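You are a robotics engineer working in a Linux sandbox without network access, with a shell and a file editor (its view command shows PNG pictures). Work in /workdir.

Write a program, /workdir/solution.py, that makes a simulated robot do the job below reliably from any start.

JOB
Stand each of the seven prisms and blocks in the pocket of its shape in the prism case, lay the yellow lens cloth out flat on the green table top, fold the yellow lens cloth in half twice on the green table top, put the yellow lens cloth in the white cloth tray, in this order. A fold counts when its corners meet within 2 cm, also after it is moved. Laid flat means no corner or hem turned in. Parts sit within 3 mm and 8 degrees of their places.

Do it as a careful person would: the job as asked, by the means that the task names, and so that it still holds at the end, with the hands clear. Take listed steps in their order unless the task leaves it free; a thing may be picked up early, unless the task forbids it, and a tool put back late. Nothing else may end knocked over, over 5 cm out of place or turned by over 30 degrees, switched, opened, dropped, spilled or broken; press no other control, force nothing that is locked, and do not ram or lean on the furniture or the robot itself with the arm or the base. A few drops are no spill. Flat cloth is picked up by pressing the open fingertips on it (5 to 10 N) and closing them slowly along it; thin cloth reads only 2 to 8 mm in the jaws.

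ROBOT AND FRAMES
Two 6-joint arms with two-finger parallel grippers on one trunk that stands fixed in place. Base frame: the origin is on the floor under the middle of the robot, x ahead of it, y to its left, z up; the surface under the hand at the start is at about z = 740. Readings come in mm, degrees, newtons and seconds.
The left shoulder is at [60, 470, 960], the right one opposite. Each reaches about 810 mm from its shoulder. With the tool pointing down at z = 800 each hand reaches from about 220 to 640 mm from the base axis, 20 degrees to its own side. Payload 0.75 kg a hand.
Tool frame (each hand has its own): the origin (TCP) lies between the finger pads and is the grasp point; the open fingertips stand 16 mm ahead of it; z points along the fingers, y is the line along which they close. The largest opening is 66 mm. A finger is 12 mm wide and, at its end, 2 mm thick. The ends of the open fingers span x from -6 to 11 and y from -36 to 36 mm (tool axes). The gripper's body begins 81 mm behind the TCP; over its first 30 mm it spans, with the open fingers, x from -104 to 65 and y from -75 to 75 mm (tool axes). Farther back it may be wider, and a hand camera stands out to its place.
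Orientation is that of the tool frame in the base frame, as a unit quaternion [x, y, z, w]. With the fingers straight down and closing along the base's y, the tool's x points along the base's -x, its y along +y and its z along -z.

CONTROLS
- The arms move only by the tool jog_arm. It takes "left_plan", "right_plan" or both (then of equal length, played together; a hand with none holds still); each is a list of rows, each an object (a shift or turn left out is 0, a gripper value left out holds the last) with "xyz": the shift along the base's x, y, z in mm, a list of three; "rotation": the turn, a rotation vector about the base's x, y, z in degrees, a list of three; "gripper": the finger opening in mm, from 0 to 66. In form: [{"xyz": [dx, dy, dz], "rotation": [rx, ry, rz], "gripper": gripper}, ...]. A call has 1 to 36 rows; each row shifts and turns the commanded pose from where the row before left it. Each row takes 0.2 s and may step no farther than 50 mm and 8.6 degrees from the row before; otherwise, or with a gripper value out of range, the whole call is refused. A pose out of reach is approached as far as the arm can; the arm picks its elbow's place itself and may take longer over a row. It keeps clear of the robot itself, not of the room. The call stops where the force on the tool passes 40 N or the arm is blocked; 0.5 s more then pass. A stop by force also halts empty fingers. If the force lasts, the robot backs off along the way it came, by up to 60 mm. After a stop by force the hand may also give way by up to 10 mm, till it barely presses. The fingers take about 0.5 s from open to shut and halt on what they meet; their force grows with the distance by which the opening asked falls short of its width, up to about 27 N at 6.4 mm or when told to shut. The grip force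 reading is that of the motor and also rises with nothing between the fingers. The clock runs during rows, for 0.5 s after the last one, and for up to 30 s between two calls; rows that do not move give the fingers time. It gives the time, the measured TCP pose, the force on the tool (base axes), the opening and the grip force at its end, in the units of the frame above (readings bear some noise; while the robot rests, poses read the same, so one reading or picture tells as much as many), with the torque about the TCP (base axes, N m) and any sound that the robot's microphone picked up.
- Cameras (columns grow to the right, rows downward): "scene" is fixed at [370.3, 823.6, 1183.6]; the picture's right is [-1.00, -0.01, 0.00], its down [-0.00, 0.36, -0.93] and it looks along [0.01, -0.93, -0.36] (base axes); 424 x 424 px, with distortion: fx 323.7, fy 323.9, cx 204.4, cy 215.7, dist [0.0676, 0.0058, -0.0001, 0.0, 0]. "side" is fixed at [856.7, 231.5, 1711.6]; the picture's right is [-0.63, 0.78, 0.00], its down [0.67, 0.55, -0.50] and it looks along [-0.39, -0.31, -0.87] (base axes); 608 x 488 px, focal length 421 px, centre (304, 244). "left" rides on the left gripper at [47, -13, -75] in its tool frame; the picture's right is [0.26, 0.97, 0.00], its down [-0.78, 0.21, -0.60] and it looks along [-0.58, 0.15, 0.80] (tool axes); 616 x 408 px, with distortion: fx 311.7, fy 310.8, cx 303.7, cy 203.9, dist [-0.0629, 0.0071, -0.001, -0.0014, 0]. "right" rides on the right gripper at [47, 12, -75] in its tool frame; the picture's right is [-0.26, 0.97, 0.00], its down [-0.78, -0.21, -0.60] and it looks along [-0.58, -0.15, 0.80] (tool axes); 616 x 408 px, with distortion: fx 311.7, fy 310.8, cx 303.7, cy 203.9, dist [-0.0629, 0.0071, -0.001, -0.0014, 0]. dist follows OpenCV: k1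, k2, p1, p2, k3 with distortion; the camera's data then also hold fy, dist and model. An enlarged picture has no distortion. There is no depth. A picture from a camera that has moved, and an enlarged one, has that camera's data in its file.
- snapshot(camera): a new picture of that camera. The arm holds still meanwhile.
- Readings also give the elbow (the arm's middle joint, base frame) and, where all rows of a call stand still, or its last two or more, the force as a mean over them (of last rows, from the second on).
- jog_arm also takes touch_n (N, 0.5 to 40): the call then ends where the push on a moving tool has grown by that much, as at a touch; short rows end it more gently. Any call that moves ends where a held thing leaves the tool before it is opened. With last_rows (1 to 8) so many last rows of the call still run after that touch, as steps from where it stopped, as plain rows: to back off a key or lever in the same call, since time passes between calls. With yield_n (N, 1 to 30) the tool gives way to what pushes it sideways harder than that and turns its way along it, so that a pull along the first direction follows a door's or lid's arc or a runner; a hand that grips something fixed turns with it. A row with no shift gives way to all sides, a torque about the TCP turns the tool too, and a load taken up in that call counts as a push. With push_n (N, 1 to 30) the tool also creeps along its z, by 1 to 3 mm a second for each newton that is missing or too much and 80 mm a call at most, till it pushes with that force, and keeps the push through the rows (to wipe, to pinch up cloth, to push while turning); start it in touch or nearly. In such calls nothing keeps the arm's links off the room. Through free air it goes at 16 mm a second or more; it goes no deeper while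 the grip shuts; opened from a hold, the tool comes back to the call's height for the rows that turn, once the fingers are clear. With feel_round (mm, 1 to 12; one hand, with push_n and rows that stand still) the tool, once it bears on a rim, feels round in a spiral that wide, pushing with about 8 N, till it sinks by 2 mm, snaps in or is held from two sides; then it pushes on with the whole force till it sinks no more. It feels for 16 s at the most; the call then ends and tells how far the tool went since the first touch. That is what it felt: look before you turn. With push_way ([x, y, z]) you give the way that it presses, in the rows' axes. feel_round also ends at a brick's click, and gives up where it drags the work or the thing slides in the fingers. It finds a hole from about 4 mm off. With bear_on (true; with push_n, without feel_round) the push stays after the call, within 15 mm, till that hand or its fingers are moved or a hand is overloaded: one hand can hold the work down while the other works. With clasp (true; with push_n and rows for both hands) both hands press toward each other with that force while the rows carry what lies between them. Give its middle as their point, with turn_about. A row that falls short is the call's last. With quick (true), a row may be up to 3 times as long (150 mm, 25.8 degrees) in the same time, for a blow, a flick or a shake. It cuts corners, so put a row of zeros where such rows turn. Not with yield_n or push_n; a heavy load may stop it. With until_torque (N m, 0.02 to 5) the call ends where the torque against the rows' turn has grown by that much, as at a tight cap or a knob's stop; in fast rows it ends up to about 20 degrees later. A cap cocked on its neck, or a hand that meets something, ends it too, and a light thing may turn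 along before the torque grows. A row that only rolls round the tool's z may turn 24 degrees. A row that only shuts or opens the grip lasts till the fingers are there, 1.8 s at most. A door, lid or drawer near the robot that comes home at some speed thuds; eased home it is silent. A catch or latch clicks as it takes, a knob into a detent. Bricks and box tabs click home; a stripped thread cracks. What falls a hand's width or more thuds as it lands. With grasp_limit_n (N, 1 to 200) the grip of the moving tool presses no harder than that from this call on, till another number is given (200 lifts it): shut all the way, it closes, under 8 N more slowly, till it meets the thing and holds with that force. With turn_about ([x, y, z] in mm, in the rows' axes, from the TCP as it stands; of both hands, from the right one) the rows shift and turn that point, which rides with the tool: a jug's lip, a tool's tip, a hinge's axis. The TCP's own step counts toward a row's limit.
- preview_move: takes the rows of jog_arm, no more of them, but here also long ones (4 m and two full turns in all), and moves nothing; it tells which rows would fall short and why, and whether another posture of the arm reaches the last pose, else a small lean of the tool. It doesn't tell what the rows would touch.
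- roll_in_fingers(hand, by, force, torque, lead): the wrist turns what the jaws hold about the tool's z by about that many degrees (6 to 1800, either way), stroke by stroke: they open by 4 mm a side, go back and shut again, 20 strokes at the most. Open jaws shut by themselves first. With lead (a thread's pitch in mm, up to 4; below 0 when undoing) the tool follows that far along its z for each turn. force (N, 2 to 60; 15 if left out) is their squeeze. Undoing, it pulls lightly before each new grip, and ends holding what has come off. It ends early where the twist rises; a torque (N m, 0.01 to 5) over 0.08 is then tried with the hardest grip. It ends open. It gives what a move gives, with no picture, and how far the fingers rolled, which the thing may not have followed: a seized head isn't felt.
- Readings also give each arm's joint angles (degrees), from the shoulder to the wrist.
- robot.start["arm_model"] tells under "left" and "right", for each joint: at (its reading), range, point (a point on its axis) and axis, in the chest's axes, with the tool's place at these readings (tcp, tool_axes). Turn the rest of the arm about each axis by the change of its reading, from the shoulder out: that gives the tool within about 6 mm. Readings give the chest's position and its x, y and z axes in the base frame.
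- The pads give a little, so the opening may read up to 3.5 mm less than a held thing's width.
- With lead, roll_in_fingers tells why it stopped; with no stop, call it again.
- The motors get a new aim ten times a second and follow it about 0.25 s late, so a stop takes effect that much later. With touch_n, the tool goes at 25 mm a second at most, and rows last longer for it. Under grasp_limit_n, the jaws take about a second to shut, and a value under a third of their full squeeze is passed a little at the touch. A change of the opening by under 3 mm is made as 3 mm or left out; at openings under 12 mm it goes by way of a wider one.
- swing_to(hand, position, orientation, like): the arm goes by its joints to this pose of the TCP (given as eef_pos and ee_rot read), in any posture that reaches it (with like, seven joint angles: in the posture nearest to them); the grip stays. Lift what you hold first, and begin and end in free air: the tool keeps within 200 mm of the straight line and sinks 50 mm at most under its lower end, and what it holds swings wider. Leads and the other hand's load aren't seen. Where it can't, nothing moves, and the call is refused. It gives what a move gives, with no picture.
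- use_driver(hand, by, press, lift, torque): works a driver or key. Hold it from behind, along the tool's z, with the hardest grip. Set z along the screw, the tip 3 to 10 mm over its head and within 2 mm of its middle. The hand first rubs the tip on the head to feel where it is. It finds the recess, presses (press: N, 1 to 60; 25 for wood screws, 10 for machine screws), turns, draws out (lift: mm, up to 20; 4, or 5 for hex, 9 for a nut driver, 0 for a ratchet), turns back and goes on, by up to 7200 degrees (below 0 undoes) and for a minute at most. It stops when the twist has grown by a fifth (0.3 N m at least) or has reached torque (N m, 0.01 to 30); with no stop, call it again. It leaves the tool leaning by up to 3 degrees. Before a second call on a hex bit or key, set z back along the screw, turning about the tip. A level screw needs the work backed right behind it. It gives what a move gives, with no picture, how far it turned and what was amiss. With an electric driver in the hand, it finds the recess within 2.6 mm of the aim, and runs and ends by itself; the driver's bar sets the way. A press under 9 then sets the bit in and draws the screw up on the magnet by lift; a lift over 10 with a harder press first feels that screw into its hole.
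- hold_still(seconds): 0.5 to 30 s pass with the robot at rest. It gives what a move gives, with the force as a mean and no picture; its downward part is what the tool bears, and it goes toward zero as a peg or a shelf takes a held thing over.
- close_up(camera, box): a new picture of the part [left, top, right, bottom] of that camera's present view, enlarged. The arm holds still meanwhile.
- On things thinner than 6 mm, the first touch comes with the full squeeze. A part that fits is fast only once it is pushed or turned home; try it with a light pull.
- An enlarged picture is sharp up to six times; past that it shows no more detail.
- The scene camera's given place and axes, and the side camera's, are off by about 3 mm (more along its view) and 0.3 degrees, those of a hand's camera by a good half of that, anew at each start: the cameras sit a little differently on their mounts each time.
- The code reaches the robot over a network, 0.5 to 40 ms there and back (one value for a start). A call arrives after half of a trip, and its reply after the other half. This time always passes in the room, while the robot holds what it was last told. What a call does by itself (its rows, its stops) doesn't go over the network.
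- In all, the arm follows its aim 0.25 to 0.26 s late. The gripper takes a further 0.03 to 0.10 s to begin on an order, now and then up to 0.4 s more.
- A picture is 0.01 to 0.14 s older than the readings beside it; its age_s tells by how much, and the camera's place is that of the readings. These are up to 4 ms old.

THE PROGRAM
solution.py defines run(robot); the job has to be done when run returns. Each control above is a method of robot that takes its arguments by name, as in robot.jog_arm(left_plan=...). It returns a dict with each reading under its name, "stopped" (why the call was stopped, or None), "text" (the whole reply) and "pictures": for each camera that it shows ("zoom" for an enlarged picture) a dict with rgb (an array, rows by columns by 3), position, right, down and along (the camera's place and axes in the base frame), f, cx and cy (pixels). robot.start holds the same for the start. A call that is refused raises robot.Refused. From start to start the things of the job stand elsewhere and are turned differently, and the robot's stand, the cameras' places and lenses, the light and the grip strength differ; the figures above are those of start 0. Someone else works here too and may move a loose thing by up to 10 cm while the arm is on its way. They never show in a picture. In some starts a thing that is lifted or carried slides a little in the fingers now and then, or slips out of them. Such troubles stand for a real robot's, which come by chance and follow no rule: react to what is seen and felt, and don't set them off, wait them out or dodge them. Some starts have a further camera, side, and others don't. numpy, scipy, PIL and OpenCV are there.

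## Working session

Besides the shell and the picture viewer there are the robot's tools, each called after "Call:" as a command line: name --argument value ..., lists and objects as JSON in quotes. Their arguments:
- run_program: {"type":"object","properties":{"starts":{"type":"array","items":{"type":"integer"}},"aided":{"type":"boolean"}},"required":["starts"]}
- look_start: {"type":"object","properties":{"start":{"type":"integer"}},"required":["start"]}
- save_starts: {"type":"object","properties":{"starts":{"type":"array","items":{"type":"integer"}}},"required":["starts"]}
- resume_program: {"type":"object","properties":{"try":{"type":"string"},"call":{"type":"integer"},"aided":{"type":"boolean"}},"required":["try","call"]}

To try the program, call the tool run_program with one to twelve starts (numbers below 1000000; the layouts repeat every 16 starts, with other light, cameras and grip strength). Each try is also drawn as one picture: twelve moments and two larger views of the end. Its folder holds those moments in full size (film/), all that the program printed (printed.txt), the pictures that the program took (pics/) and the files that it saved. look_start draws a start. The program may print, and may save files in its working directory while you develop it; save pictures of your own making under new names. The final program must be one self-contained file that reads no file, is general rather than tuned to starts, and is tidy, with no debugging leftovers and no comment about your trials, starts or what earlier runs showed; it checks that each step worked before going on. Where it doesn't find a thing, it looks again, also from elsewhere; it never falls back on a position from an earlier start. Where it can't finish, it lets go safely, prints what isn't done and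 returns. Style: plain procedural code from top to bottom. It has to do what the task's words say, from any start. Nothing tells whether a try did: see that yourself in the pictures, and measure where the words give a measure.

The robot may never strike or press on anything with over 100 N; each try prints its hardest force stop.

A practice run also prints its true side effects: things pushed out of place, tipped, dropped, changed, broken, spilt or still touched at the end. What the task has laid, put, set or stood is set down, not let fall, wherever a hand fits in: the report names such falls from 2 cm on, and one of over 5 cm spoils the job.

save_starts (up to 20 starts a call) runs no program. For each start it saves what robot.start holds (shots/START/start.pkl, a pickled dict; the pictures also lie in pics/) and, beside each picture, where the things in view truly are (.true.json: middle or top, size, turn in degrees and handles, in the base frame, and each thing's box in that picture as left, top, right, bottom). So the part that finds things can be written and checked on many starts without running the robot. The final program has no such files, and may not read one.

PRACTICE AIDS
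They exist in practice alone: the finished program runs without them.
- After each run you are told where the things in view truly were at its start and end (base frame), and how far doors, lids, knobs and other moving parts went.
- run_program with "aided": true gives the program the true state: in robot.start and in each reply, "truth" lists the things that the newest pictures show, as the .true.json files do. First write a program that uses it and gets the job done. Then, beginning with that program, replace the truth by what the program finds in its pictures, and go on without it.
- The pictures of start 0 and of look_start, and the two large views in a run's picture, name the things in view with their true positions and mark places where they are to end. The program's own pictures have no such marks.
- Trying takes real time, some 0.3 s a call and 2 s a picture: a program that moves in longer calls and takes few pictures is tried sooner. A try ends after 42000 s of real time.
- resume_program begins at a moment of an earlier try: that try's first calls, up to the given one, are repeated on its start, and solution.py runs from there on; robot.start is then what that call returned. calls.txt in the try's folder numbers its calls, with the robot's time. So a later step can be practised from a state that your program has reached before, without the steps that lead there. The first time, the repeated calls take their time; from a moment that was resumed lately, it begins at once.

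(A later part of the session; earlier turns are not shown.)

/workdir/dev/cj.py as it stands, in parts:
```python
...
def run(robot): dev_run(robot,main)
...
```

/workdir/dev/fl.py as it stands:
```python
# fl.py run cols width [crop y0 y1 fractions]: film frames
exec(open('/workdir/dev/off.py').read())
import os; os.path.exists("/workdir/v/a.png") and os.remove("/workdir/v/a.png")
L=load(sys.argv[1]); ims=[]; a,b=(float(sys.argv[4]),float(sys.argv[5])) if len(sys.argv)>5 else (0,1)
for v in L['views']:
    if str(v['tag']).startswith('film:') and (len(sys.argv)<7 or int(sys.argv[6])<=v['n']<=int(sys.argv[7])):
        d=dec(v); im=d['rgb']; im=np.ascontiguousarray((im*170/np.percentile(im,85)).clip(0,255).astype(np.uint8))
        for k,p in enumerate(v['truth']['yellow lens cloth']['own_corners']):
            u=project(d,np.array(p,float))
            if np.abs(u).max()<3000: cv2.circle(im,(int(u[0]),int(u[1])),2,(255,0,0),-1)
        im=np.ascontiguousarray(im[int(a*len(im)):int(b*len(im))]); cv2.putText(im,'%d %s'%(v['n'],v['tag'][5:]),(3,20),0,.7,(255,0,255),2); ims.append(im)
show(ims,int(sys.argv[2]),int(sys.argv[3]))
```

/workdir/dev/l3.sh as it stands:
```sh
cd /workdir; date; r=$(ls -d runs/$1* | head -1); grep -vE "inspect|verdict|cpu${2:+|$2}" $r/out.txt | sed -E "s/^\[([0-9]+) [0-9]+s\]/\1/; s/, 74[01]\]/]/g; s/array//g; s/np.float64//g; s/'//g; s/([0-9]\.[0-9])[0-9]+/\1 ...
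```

View /workdir/v/a.png

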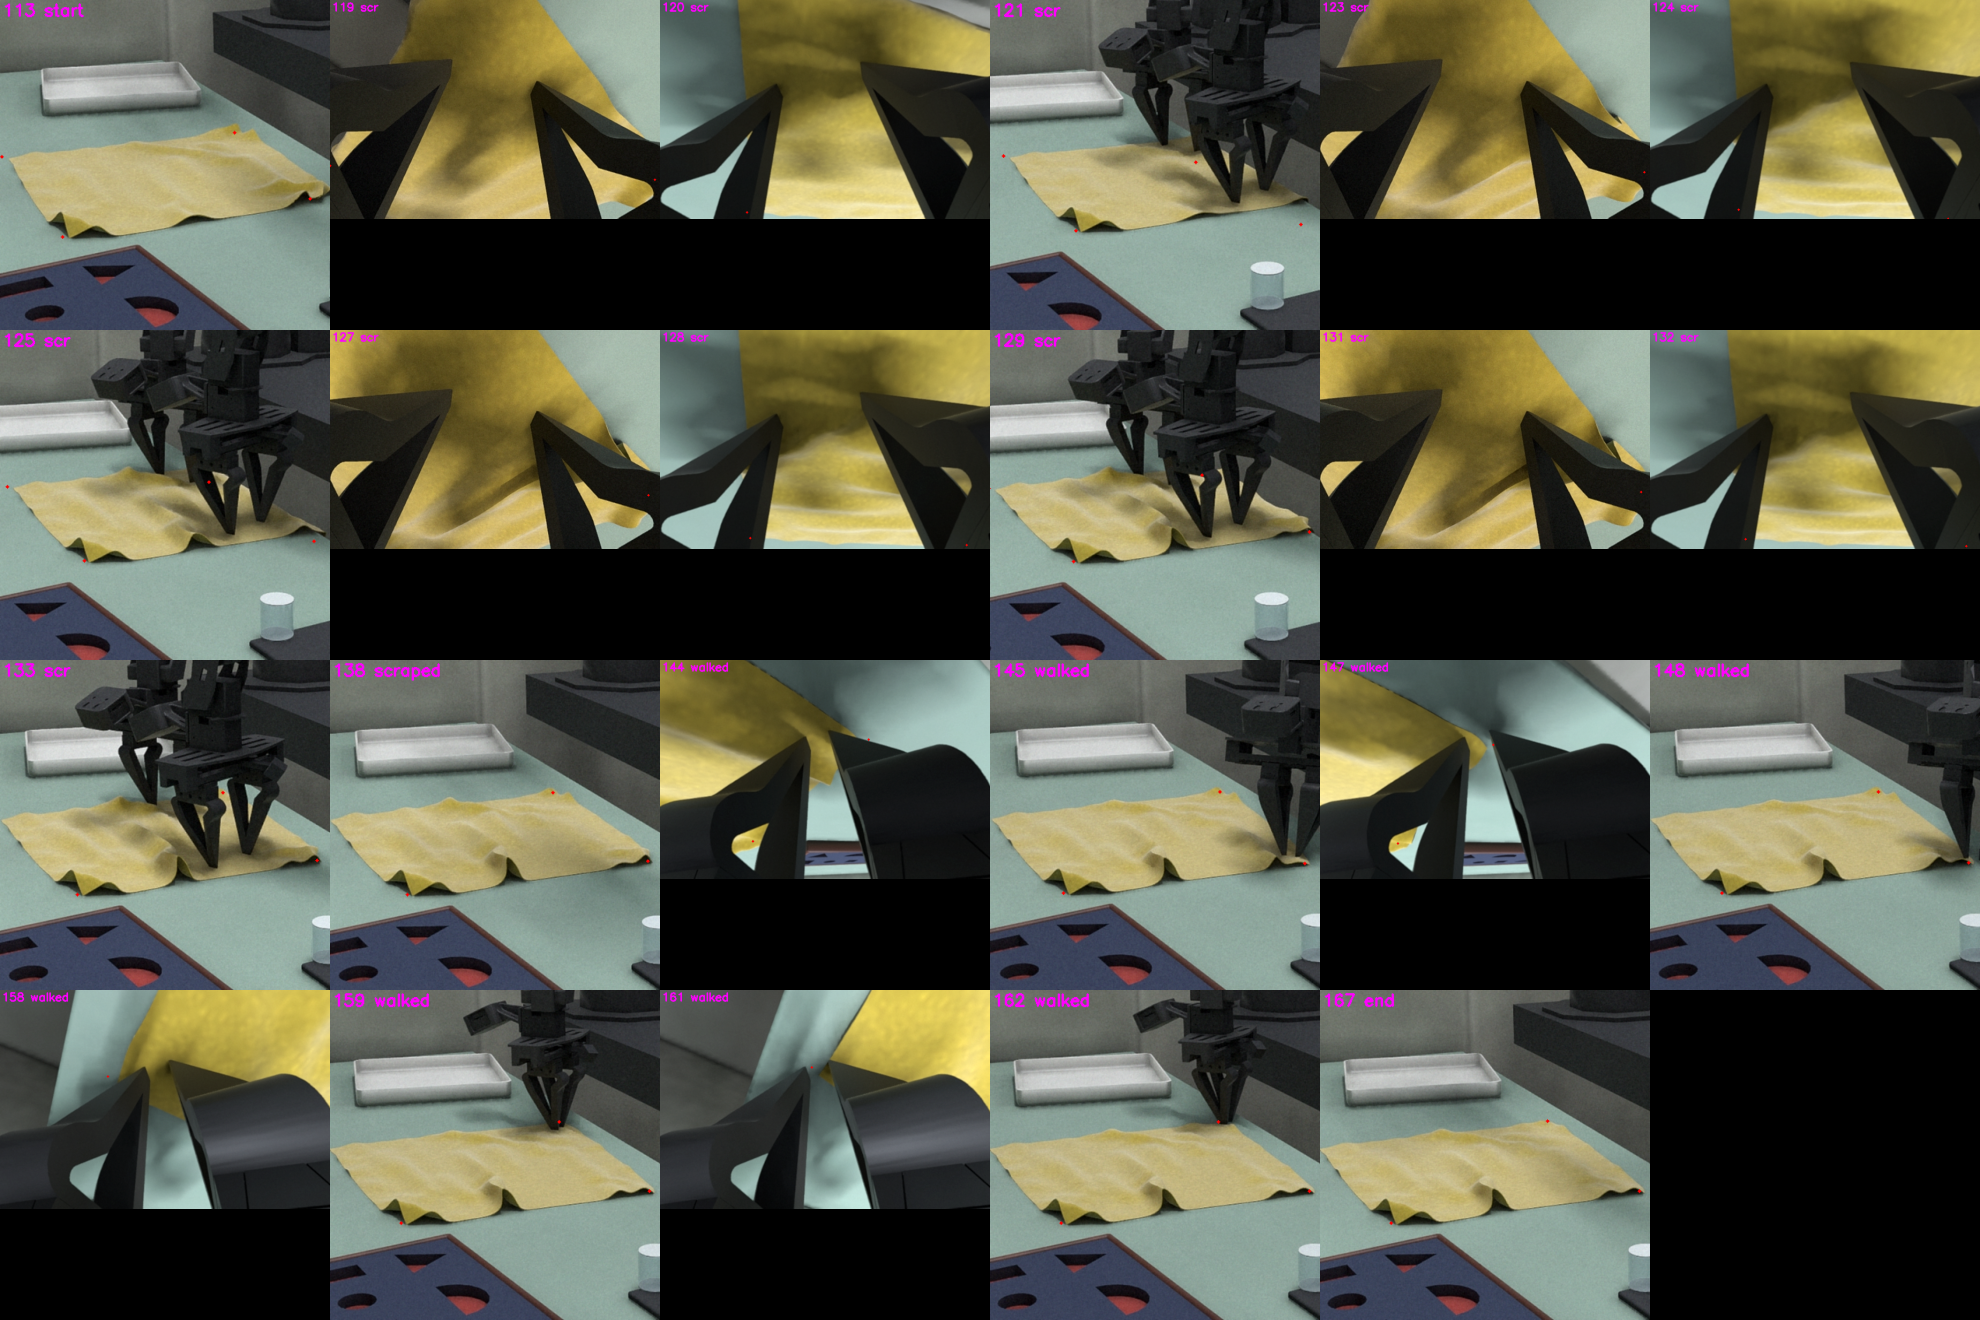

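```bash
cd /workdir; for s in 33 37 40 41; do echo == $s; dev/l3.sh 092_start$s "goals|rucked|mouth|MEASURES" | tac | sed '/CHECKPOINT brought145/q' | tac | grep -E "probe|RES|STOP|corner|bites"; done; python3 - <<'E'
import subprocess,cv2,numpy as np,re
o=[]
for s in (33,37,40,41):
    t=open(f'/workdir/runs/092_start{s}/out.txt').read(); n=int(re.search(r'CHECKPOINT packet (\d+)',t)[1])
    subprocess.run(f'python3 dev/fl.py 092_start{s} 8 250 0 1 {n} {n+100}',shell=True); o.append(cv2.imread('v/a.png'))
cv2.imwrite('v/a.png',np.vstack(o))
E
```

```text
== 33
415 probe in [[289,56|561,60,748|556,83|270,57,746]] {l: ([312,30,770],66.0),r: ([324,-39,770],65.7)}
420 probe shut [[291,44,771|561,60,747|556,83|282,49,788]] {l: ([320,39,772],1.7),r: ([328,-43,774],1.7)}
420 bites {left: (([312.7, 47.6,740. ]),(37.6)),right: (([320.2,-53.4,740. ]),(38.7))} 1.7 1.7
425 probe turn90 [[362,46,870|504,55,747|498,78|374,63,881]] {l: ([372,51,848],1.7),r: ([374,-55,844],1.7)}
428 corner left [ 8. -0.5] 79 [512. 73.8 742. ]
429 corner right [ 8.5 -4.5] 79 [509.4 -79.1 742. ]
433 probe flipped [[441,50,823|503,55,747|497,78|442,74,820]] {l: ([424,50,834],1.7),r: ([421,-58,830],1.7)}
437 probe landed [[490,44,748|503,55,747|497,78|495,73,754]] {l: ([474,49,754],1.7),r: ([470,-56,755],1.7)}
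442 RES fold2 max 28 [1/0: +11 -2 -5,2/0: +2 +24 -7,2/1: -9 +26 -2,3/0: +8 +15 -7,3/1: -3 +17 -2,3/2: +6 -9 +0]
458 probe in [[494,60,749|506,53,743|497,79|504,70]] {r: ([450,-38,770],66.0)}
463 probe shut [[491,67,748|507,55,743|497,81|505,73]] {r: ([454,-47,768],2.3)}
467 probe down [[441,-385,768|441,-379,743|445,-379,744|449,-387,755]] {r: ([355,-470,747],2.3)}
471 probe back [[435,-399,767|435,-392,743|438,-392,744|443,-402,755]] {r: ([351,-478,746],24.4)}
474 RES stowed max 26 [1/0: +0 +7 -25,2/0: +4 +7 -24,2/1: +4 +0 +1,3/0: +8 -1 -12,3/1: +8 -8 +13,3/2: +4 -8 +12]
483 RES end max 26 [1/0: +1 +7 -25,2/0: +5 +6 -25,2/1: +4 -1 +0,3/0: +9 -2 -12,3/1: +8 -9 +13,3/2: +4 -8 +13]
== 37
491 probe in [[562,65,758|558,49,752|295,59,744|277,43,752]] {l: ([318,24,770],65.7),r: ([319,-45,768],65.7)}
496 probe shut [[561,68,755|555,51,752|298,44,779|288,36,773]] {l: ([322,29,773],2.1),r: ([325,-51,770],1.7)}
496 bites {left: (([315.0, 39.3,740. ]),(35.9)),right: (([316.1,-61.8,740. ]),(35.3))} 2.1 1.7
501 probe turn90 [[505,60,755|499,43,752|382,45,886|387,37,889]] {l: ([373,39,851],2.1),r: ([373,-59,848],1.9)}
504 corner left [15. 2.5] 79 [504.9 52.0 742. ]
505 corner right [12. -2.] 79 [505.1 -77.0 742. ]
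509 probe flipped [[501,61,754|495,43,752|459,52,820|454,48,805]] {l: ([420,35,832],1.9),r: ([420,-59,833],1.9)}
514 probe landed [[499,65,752|495,44,749|513,42,761|515,46,754]] {l: ([470,33,755],1.9),r: ([470,-58,754],1.9)}
519 RES fold2 max 27 [1/0: -4 -22 -1,2/0: +16 -19 +1,2/1: +20 +3 +2,3/0: +20 -18 -1,3/1: +24 +4 +0,3/2: +4 +1 -2]
536 probe in [[501,64,749|496,41,747|517,47,753|523,47,748]] {r: ([449,-38,767],65.5)}
541 probe shut [[503,67,746|497,44,747|514,56,749|526,51,746]] {r: ([453,-46,769],2.7)}
542 STOPPED jog_arm stopped in row 36 (right hand): the force on the tool passed its limit at 40 N (the readings are from after the stop); the commanded pose is now the m
545 probe down [[447,-356,751|432,-362,749|458,-362,746|471,-374,748]] {r: ([374,-458,755],2.3)}
549 probe back [[447,-355,751|432,-362,749|458,-362,747|471,-373,748]] {r: ([373,-472,753],24.4)}
552 RES stowed max 41 [1/0: -15 -7 -2,2/0: +11 -7 -4,2/1: +26 +0 -2,3/0: +24 -18 -3,3/1: +39 -11 -1,3/2: +13 -11 +1]
562 RES end max 40 [1/0: -14 -6 -2,2/0: +11 -7 -4,2/1: +25 -1 -2,3/0: +24 -18 -3,3/1: +38 -12 -1,3/2: +13 -11 +1]
== 40
472 probe in [[277,67,744|552,41|539,59,759|291,71,754]] {l: ([308,31,770],65.6),r: ([331,-36,768],65.3)}
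477 probe shut [[292,61,788|552,41|539,59,759|311,58,789]] {l: ([313,37,771],2.0),r: ([332,-43,768],2.0)}
477 bites {left: (([306.2, 46.6,740. ]),(26.4)),right: (([326.4,-50.9,740. ]),(34.1))} 2.0 2.0
482 probe turn90 [[375,70,881|494,34|481,52,759|375,76,861]] {l: ([375,48,855],1.8),r: ([382,-53,844],2.0)}
485 corner left [ 8. 25.5] 79 [511.2 41.7 742. ]
486 corner right [11. -2.2] 80 [507.4 -77.7 742. ]
490 probe flipped [[445,63,830|491,34|477,51,759|424,60,845]] {l: ([429,34,836],1.8),r: ([426,-60,828],2.0)}
496 probe landed [[504,52,767|491,35|479,42,751|480,51,770]] {l: ([484,27,755],1.8),r: ([472,-60,753],2.0)}
501 RES fold2 max 34 [1/0: -18 -27 -10,2/0: -28 -12 -2,2/1: -10 +15 +8,3/0: -19 -4 -2,3/1: -1 +23 +8,3/2: +9 +8 +0]
518 probe in [[506,75,753|488,51|479,64,750|488,72,752]] {r: ([466,-30,767],65.1)}
523 probe shut [[506,80,749|487,55|479,68,750|488,77,750]] {r: ([464,-36,764],2.6)}
526 probe down [[462,-356,768|444,-354,768|430,-361,761|443,-356,767]] {r: ([371,-447,743],4.0)}
530 probe back [[456,-373,769|438,-372,768|425,-377,760|438,-373,767]] {r: ([368,-457,742],24.6)}
533 RES stowed max 31 [1/0: -15 +3 -6,2/0: -29 -1 -12,2/1: -14 -4 -6,3/0: -16 +1 -8,3/1: -1 -2 -2,3/2: +13 +2 +4]
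542 RES end max 30 [1/0: -15 +5 +3,2/0: -30 -1 -2,2/1: -15 -6 -5,3/0: -17 +1 +1,3/1: -2 -4 -2,3/2: +13 +2 +3]
== 41
416 probe in [[266,62,748|282,48,743|549,73|540,60,742]] {l: ([304,28,769],65.3),r: ([301,-45,770],65.7)}
421 probe shut [[270,53,785|284,37,774|548,73|539,61,742]] {l: ([305,34,770],2.0),r: ([305,-51,771],1.9)}
421 bites {left: (([298.8, 42.8,740. ]),(28.0)),right: (([297.6,-61.2,740. ]),(25.7))} 2.0 1.9
426 probe turn90 [[369,64,889|370,46,874|497,72|488,59,742]] {l: ([370,48,852],2.0),r: ([372,-62,856],1.9)}
429 corner left [13.7 4. ] 79 [501.2 67.3 742. ]
430 corner right [14. 4.7] 80 [505.8 -68.5 742. ]
434 probe flipped [[450,68,823|442,51,822|498,72|488,59,742]] {l: ([422,45,829],2.0),r: ([425,-53,837],1.8)}
440 probe landed [[502,65,764|493,49,755|497,71|487,59,742]] {l: ([472,46,753],2.0),r: ([478,-48,754],1.8)}
445 RES fold2 max 23 [1/0: -10 -16 +2,2/0: -9 +2 -1,2/1: +1 +18 -3,3/0: -20 -12 -1,3/1: -10 +4 -3,3/2: -11 -14 +0]
462 probe in [[505,70,742|491,56,745|496,72|485,59]] {r: ([444,-31,771],65.9)}
467 probe shut [[503,78,743|490,63,744|495,79|485,66]] {r: ([447,-38,765],2.6)}
471 probe down [[465,-326,745|459,-345,746|416,-326,767|436,-348,746]] {r: ([452,-459,747],4.2)}
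475 probe back [[473,-341,745|467,-361,746|424,-341,767|444,-364,746]] {r: ([456,-468,746],24.1)}
478 RES stowed max 54 [1/0: -6 -20 +1,2/0: -49 +0 +22,2/1: -43 +20 +21,3/0: -29 -23 +1,3/1: -23 -3 +0,3/2: +20 -23 -21]
488 RES end max 53 [1/0: -6 -20 +1,2/0: -49 -1 +21,2/1: -43 +19 +20,3/0: -28 -24 +1,3/1: -22 -4 +0,3/2: +21 -23 -20]
```

View /workdir/v/a.png

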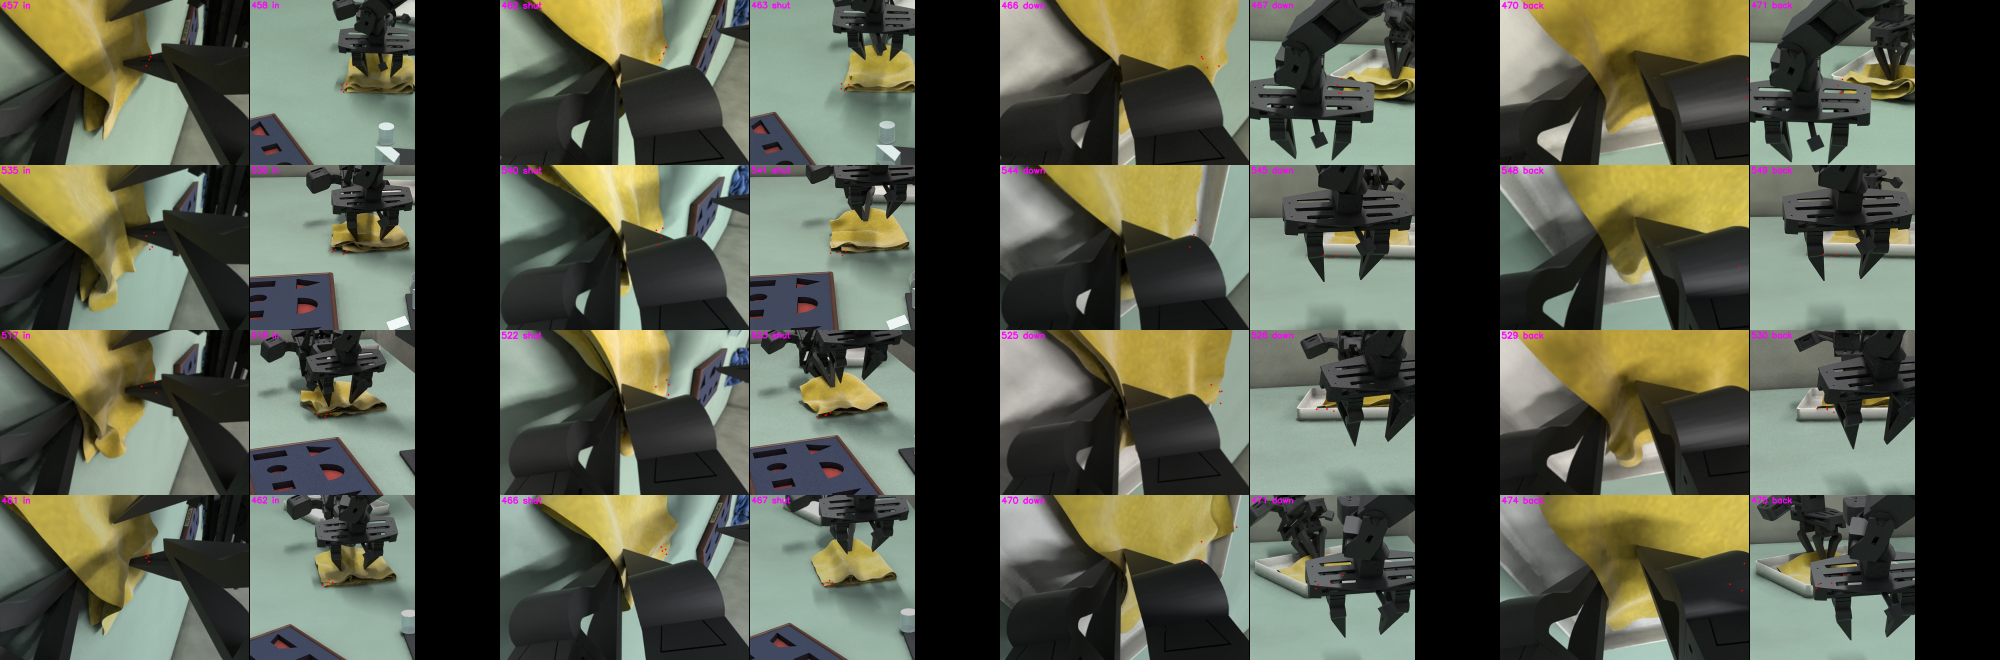

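```bash
cd /workdir && wc -l src/*.py && cat src/82_stroke.py src/85_spread.py
```

```text
   205 src/10_arm.py
   192 src/20_move.py
   133 src/30_see.py
   171 src/40_case.py
    76 src/45_calibrate.py
   209 src/50_prisms.py
   449 src/60_handle.py
   214 src/70_cloth.py
   343 src/80_fold.py
    89 src/82_stroke.py
   155 src/85_spread.py
   298 src/87_folds.py
   131 src/88_job.py
    14 src/90_start.py
  2679 total


# ---------------------------------------------------------------- stroking and sliding the cloth

def tilted(point, R):
    """The pose that puts the lower part of the shut fingertips on a point."""
    return point + UP * (6.0 * abs(R[2, 0]) + 3.0 * abs(R[2, 1])) - R @ TIP, R


def slide_off(hands, shifts):
    return move({hand: [shifted(tool(hand), shift) for shift in shifts] for hand in hands}, 10.0)


def touch_down(hand, pose):
    return move({hand: [shifted(pose, 10.0 * UP)]}, 12.0) and move({hand: [shifted(pose, -1.0 * UP)]}, 4.0)


def bear_on(point, yaws, gape, travel=np.zeros(3), roll=np.zeros(3)):
    """Set the fingertips of the hand that suits best on the cloth, with reach left for a travel. Gives the hand or None."""
    point, best = lifted(point, TABLE_Z + 2.0), (np.inf, None, None)
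    for hand in HANDS:
        for way in stances(hand, [(point, yaw, lean, 0.1 * abs(lean)) for yaw in yaws for lean in (-15, 0, 15, 30, 40)], 60.0):
            pose = tilted(point, to_matrix(roll) @ way["pose"][1])
            cost = way["cost"] + max(effort(hand, shifted(pose, shift))[1] for shift in (-4.0 * UP, travel, 45.0 * UP))
            cost += 0.03 * reach_to(hand, point) + 0.03 * np.abs(way["q"] - world[hand]["q"]).max()
            best = min(best, (cost, hand, pose), key=lambda option: option[0])
    _, hand, pose = best
    if hand is None:
        return None
    step_aside([HANDS[hand == "left"]])
    swing(hand, posture_for(hand, shifted(pose, 45.0 * UP)), TABLE_Z + 45.0, grip=gape)
    return hand if touch_down(hand, pose) else None


def iron(corner, depth=74.0, press=True):
    """Stroke a corner that may be turned up: one fingertip holds the cloth while the other sweeps outward over it."""
    out, axis = -bearing(corner["inward"]), bearing(corner["inward"] + 90.0)
    hand = bear_on(pinch_point(corner, depth), (heading(axis), heading(-axis)), 14.0, 30.0 * out, 12.0 * axis)
    if hand:
        gapes = np.linspace(14.0, 64.0, 11)
        rolls = np.diff(np.interp(gapes, (14.0, 24.0, 44.0, 64.0), (12.0, 9.0, 6.5, 6.0)))
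        rows = [{"xyz": (2.5 * out).tolist(), "rotation": (roll * axis).tolist(), "gripper": float(gape)}
                for gape, roll in zip(gapes[1:], rolls)]
        rows += [{}] + [{"rotation": (-2.0 * axis).tolist()}] * 3 * press
        rub({hand: rows}, 3.0, turn_about=(tool(hand)[1] @ TIP).tolist())
        probe("ironed", [hand])
        slide_off([hand], [40.0 * UP])


def rows_through(poses):
    return [{"xyz": (b[0] - a[0]).tolist(), "rotation": to_rotvec(b[1] @ a[1].T).tolist()} for a, b in zip(poses, poses[1:])]


def sliding_stances(hand, spot, frames):
    """Stances on a spot of the cloth from which a hand can go along while the cloth passes through these frames."""
    first, middle, last = frames[0], frames[len(frames) // 2], frames[-1]
    outward = heading(first[1] @ middle[1].T @ (apply(middle, spot) - world[hand]["shoulder"]))
    ways = stances(hand, [(apply(first, spot) + 2.0 * UP, outward + off, lean, 0.1 * abs(off))
                          for off in (0, -20, 20) for lean in (0, 15, 30, 42)], 50.0)
    for way in ways:
        way["own"] = compose(inverse(first), way["pose"])
        way["cost"] += sum(effort(hand, shifted(compose(frame, way["own"]), z * UP))[1]
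                           for frame, z in ((first, 45.0), (middle, -4.0), (last, -4.0)))
    return sorted((way for way in ways if way["cost"] < np.inf), key=lambda way: way["cost"])


def slide(first, last):
    """Slide the cloth under the fingertips of both hands from one pose to another. Tells whether they reach that far."""
    count = min(int(np.max(np.divide(gap(first, last), (8.0, 3.5)))) + 1, 33)
    frames = [blend(first, last, t) for t in np.linspace(0.0, 1.0, count + 1)]
    chosen = next(joint_stances({hand: sliding_stances(hand, [0.0, -100.0 * ACROSS[hand], 0.0], frames) for hand in HANDS}), None)
    if chosen is None:
        return False
    come_down(chosen)
    rub({hand: rows_through([compose(frame, way["own"]) for frame in frames]) for hand, way in chosen.items()}, 2.0)
    world["cloth"] = last[0]
    slide_off(HANDS, [40.0 * UP])
    return True


def come_down(chosen):
    """Bring the hands over their stances and set them down gently."""
    def poses(height):
        return {hand: shifted(way["pose"], height * UP) for hand, way in chosen.items()}

    over = {hand: posture_for(hand, pose, 0.0) for hand, pose in poses(45.0).items()}
    swing_all({hand: q for hand, q in over.items() if q is not None}, TABLE_Z + 45.0, max(way["gape"] for way in chosen.values()))
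    settle(poses(10.0), 1.5, 2)
    move({hand: [pose] for hand, pose in poses(0.0).items()}, 4.0)


# ---------------------------------------------------------------- spreading the cloth

def spot_on(outline, k, doubt):
    """A point of an outline, described like a corner."""
    ahead, behind = outline[(k + 12) % len(outline)] - outline[k], outline[k - 12] - outline[k]
    angle = (heading(behind) - heading(ahead)) % 360.0
    return {"at": outline[k], "inward": heading(ahead) + angle / 2, "angle": angle, "doubt": doubt}


def likely_corners(outline, last):
    """An outline's corners, with less doubt on those that the last lay makes likely to be the cloth's own."""
    corners, is_open = corners_along(outline), area_of(outline) > 0.72 * CLOTH_SIDE ** 2
    known = [(spot, doubt) for spot, doubt in last["held"] if doubt < 12.0 or is_open]
    if last["out"] is not None:
        known.append((outline[(outline @ last["out"][:2]).argmax()], 0.0))
    for spot, doubt in known:
        near = [corner for corner in corners if np.linalg.norm(corner["at"] - spot[:2]) < 32.0]
        if not near:
            near = [spot_on(outline, np.linalg.norm(outline - spot[:2], axis=1).argmin(), 40.0)]
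            corners += near
        corner = min(near, key=lambda corner: corner["doubt"])
        corner["doubt"] = corner["doubt"] + 20.0 if is_open and doubt else 1.0 + 0.2 * min(corner["doubt"], 40.0)
    for corner in corners:
        corner["doubt"] += 25.0 * sum(np.linalg.norm(corner["at"] - spot) < 40.0 for spot in last["missed"])
    return corners


def pairs_along(outline, corners, spent):
    """Pairs of spots on an outline that may be neighbouring corners of the cloth, with their doubt; the best first."""
    pairs = []
    for first in sorted(corners, key=lambda corner: corner["doubt"])[:4]:
        within = np.linalg.norm(outline - first["at"], axis=1) < 0.85 * CLOTH_SIDE
        for second in corners + [spot_on(outline, k, 50.0) for k in np.flatnonzero(within != np.roll(within, 1))]:
            span = np.linalg.norm(first["at"] - second["at"])
            doubt = first["doubt"] + min(second["doubt"], 50.0) + 0.15 * max(0.0, 275.0 - span) + 1.5 * max(0.0, span - 298.0)
            if spent and all(min(np.linalg.norm(c["at"] - spot[:2]) for spot in spent) < 55.0 for c in (first, second)):
                doubt += 70.0
            if span > 150.0 and first["doubt"] < min(second["doubt"], 35.0):
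                pairs.append((doubt, first, second))
    return sorted(pairs, key=lambda pair: pair[0])


def trailing(outline, left, right):
    """1 if the cloth lies beyond the line between two spots, as the robot sees it; -1 if it lies before it."""
    return 1.0 if (outline.mean(axis=0) - right["at"]) @ bearing(heading(left["at"] - right["at"]) - 90.0)[:2] > 0 else -1.0


def turned_stances(pair, out):
    """Stances for both hands on a pair of spots that suit them also when the cloth has been trailed along `out`."""
    line, across = pair[0]["at"] - pair[1]["at"], world["place"][1][:, 1]
    options = {}
    for hand, corner, side in zip(HANDS, pair, (0.5, -0.5)):
        end = world["place"][0] - CLOTH_SIDE / 2 * out + side * np.linalg.norm(line) * across
        outward = heading(end - world[hand]["shoulder"]) - heading(across) + heading(line)
        options[hand] = pinch_stances(hand, corner, lambda yaw: 0.25 * max(0.0, abs(wrap(yaw - outward)) - 45.0))
    return next(joint_stances(options), None)


def opening_hold(outline, last):
    """The stances from which a crumpled cloth is likeliest to open, of both hands or else of one, or None; and the way
    in which both hands are to trail it."""
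    corners, spent = likely_corners(outline, last), [spot for spot, _ in last["held"]]
    if len(spent) == 1 and last["out"] is not None:
        spent.append(outline[(outline @ last["out"][:2]).argmax()])
    best, (ahead, across, _) = (110.0, None, None), world["place"][1].T
    for doubt, *pair in pairs_along(outline, corners, spent)[:6]:
        for left, right in (pair, pair[::-1]):
            swivel, out = abs(wrap(heading(left["at"] - right["at"]) - heading(across))), trailing(outline, left, right) * ahead
            chosen = swivel < 125.0 and doubt < best[0] and turned_stances((left, right), out)
            if chosen:
                cost = doubt + 0.05 * swivel + 0.2 * sum(way["cost"] for way in chosen.values())
                best = min(best, (cost, chosen, out), key=lambda option: option[0])
    if best[1] is None:
        for corner, hand in itertools.product(corners, HANDS):
            for way in pinch_stances(hand, corner)[:1]:
                best = min(best, (corner["doubt"] + 0.3 * way["cost"] - 1e3, {hand: way}, None), key=lambda option: option[0])
    return best[1:]


def turning_hold(corners, last):
    """Stances on the sharper of an open cloth's near and far corners, or None; and the way to trail it that turns it over."""
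    best = (np.inf, None, None)
    for ends, sign in (((0, 3), 1.0), ((1, 2), -1.0)):
        pair = [dict(corner, at=pinch_point(corner, corner["short"])[:2], angle=90.0 + 3.0 * corner["blunt"], doubt=1.0)
                for corner in (corners[k] for k in ends)]
        out = sign * world["place"][1][:, 0]
        chosen = turned_stances(pair, out)
        if chosen:
            cost = sum(0.2 * way["cost"] + max(way["corner"]["blunt"], 10.0) for way in chosen.values()) - 3.0 * sign
            cost += 40.0 * sum(np.linalg.norm(corner["at"] - spot) < 40.0 for corner in pair for spot in last["missed"])
            best = min(best, (cost, chosen, out), key=lambda option: option[0])
    return best[1:]


def open_corners(outline):
    """The corners of a cloth that lies open, though maybe not flat, counter-clockwise from the far left; else None."""
    quad = quadrangle(outline, heading(world["place"][1][:, 0]))
    if area_of(outline) < 0.87 * CLOTH_SIDE ** 2 or np.abs(sides_of(quad) - 283.0).max() > 32.0:
        return None
    corners = [corner_of(outline, quad, k) for k in range(4)]
    log("OPEN", [(round(c["short"]), round(c["blunt"])) for c in corners], sides_of(quad).round())
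    return corners if all(-12.0 < corner["short"] < 36.0 for corner in corners) else None


def hang_and_lay(chosen, out, last):
    """Pinch the cloth at these stances, let it hang and trail it onto its place. Gives a record of that lay."""
    place = world["place"]
    step_aside(hand for hand in HANDS if hand not in chosen)
    if not pinch(chosen):
        return dict(last, missed=last["missed"] + [way["corner"]["at"] for way in chosen.values()], strokes=0)
    if len(chosen) == 1:
        out = trail_across(*chosen, place)
    elif not lay_down(place[0] - (CLOTH_SIDE / 2 - 15.0) * out + 10.0 * place[1][:, 0], out, heading(place[1][:, 1])):
        out = None
    held = [(tip(hand), way["corner"]["doubt"]) for hand, way in chosen.items()]
    put_down(place)
    world["cloth"] = place[0]
    return {"held": [] if out is None else held, "out": out, "missed": [], "strokes": 0}


def spread_cloth():
    """Lay the cloth out flat. Gives its outline, or None.

    It is hung from spots ever nearer to two of its corners till it lies open. Then corners that are turned up are
    stroked out, and for those that are tucked under it is turned over.
    """
    last, turns = {"held": [], "out": None, "missed": [], "strokes": 0}, 0
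    for _ in range(26):
        outline = see_cloth()
        if outline is None:
            return None
        world["last"] = last
        checkpoint("w%d" % _)
        corners, chosen = open_corners(outline), None
        if corners:
            blunt = [corner["blunt"] > 14.0 + 2.0 * turns for corner in corners]
            held = [any(np.linalg.norm(corner["at"] - spot[:2]) < 70.0 for spot, _ in last["held"]) for corner in corners]
            rough = [k for k in range(4) if blunt[k] or (held[k] and not last["strokes"])]
            if rough and last["strokes"] < 1 + (turns > 0):
                for k in rough:
                    iron(corners[k], max(72.0, 2.0 * corners[k]["short"] + 26.0), not blunt[k])
                last["strokes"] += 1
                continue
            if not any(blunt) and area_of(outline) > (0.945 - 0.012 * turns) * CLOTH_SIDE ** 2:
                return outline
            (chosen, out), turns = turning_hold(corners, last), turns + 1
        if chosen is None:
            chosen, out = opening_hold(outline, last)
        log("CHOSE", turns, chosen and {h: (w["corner"]["at"].round().tolist(), round(w["corner"]["doubt"])) for h, w in chosen.items()})
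        if chosen is None:
            return None
        last = hang_and_lay(chosen, out, last)
    return None
```

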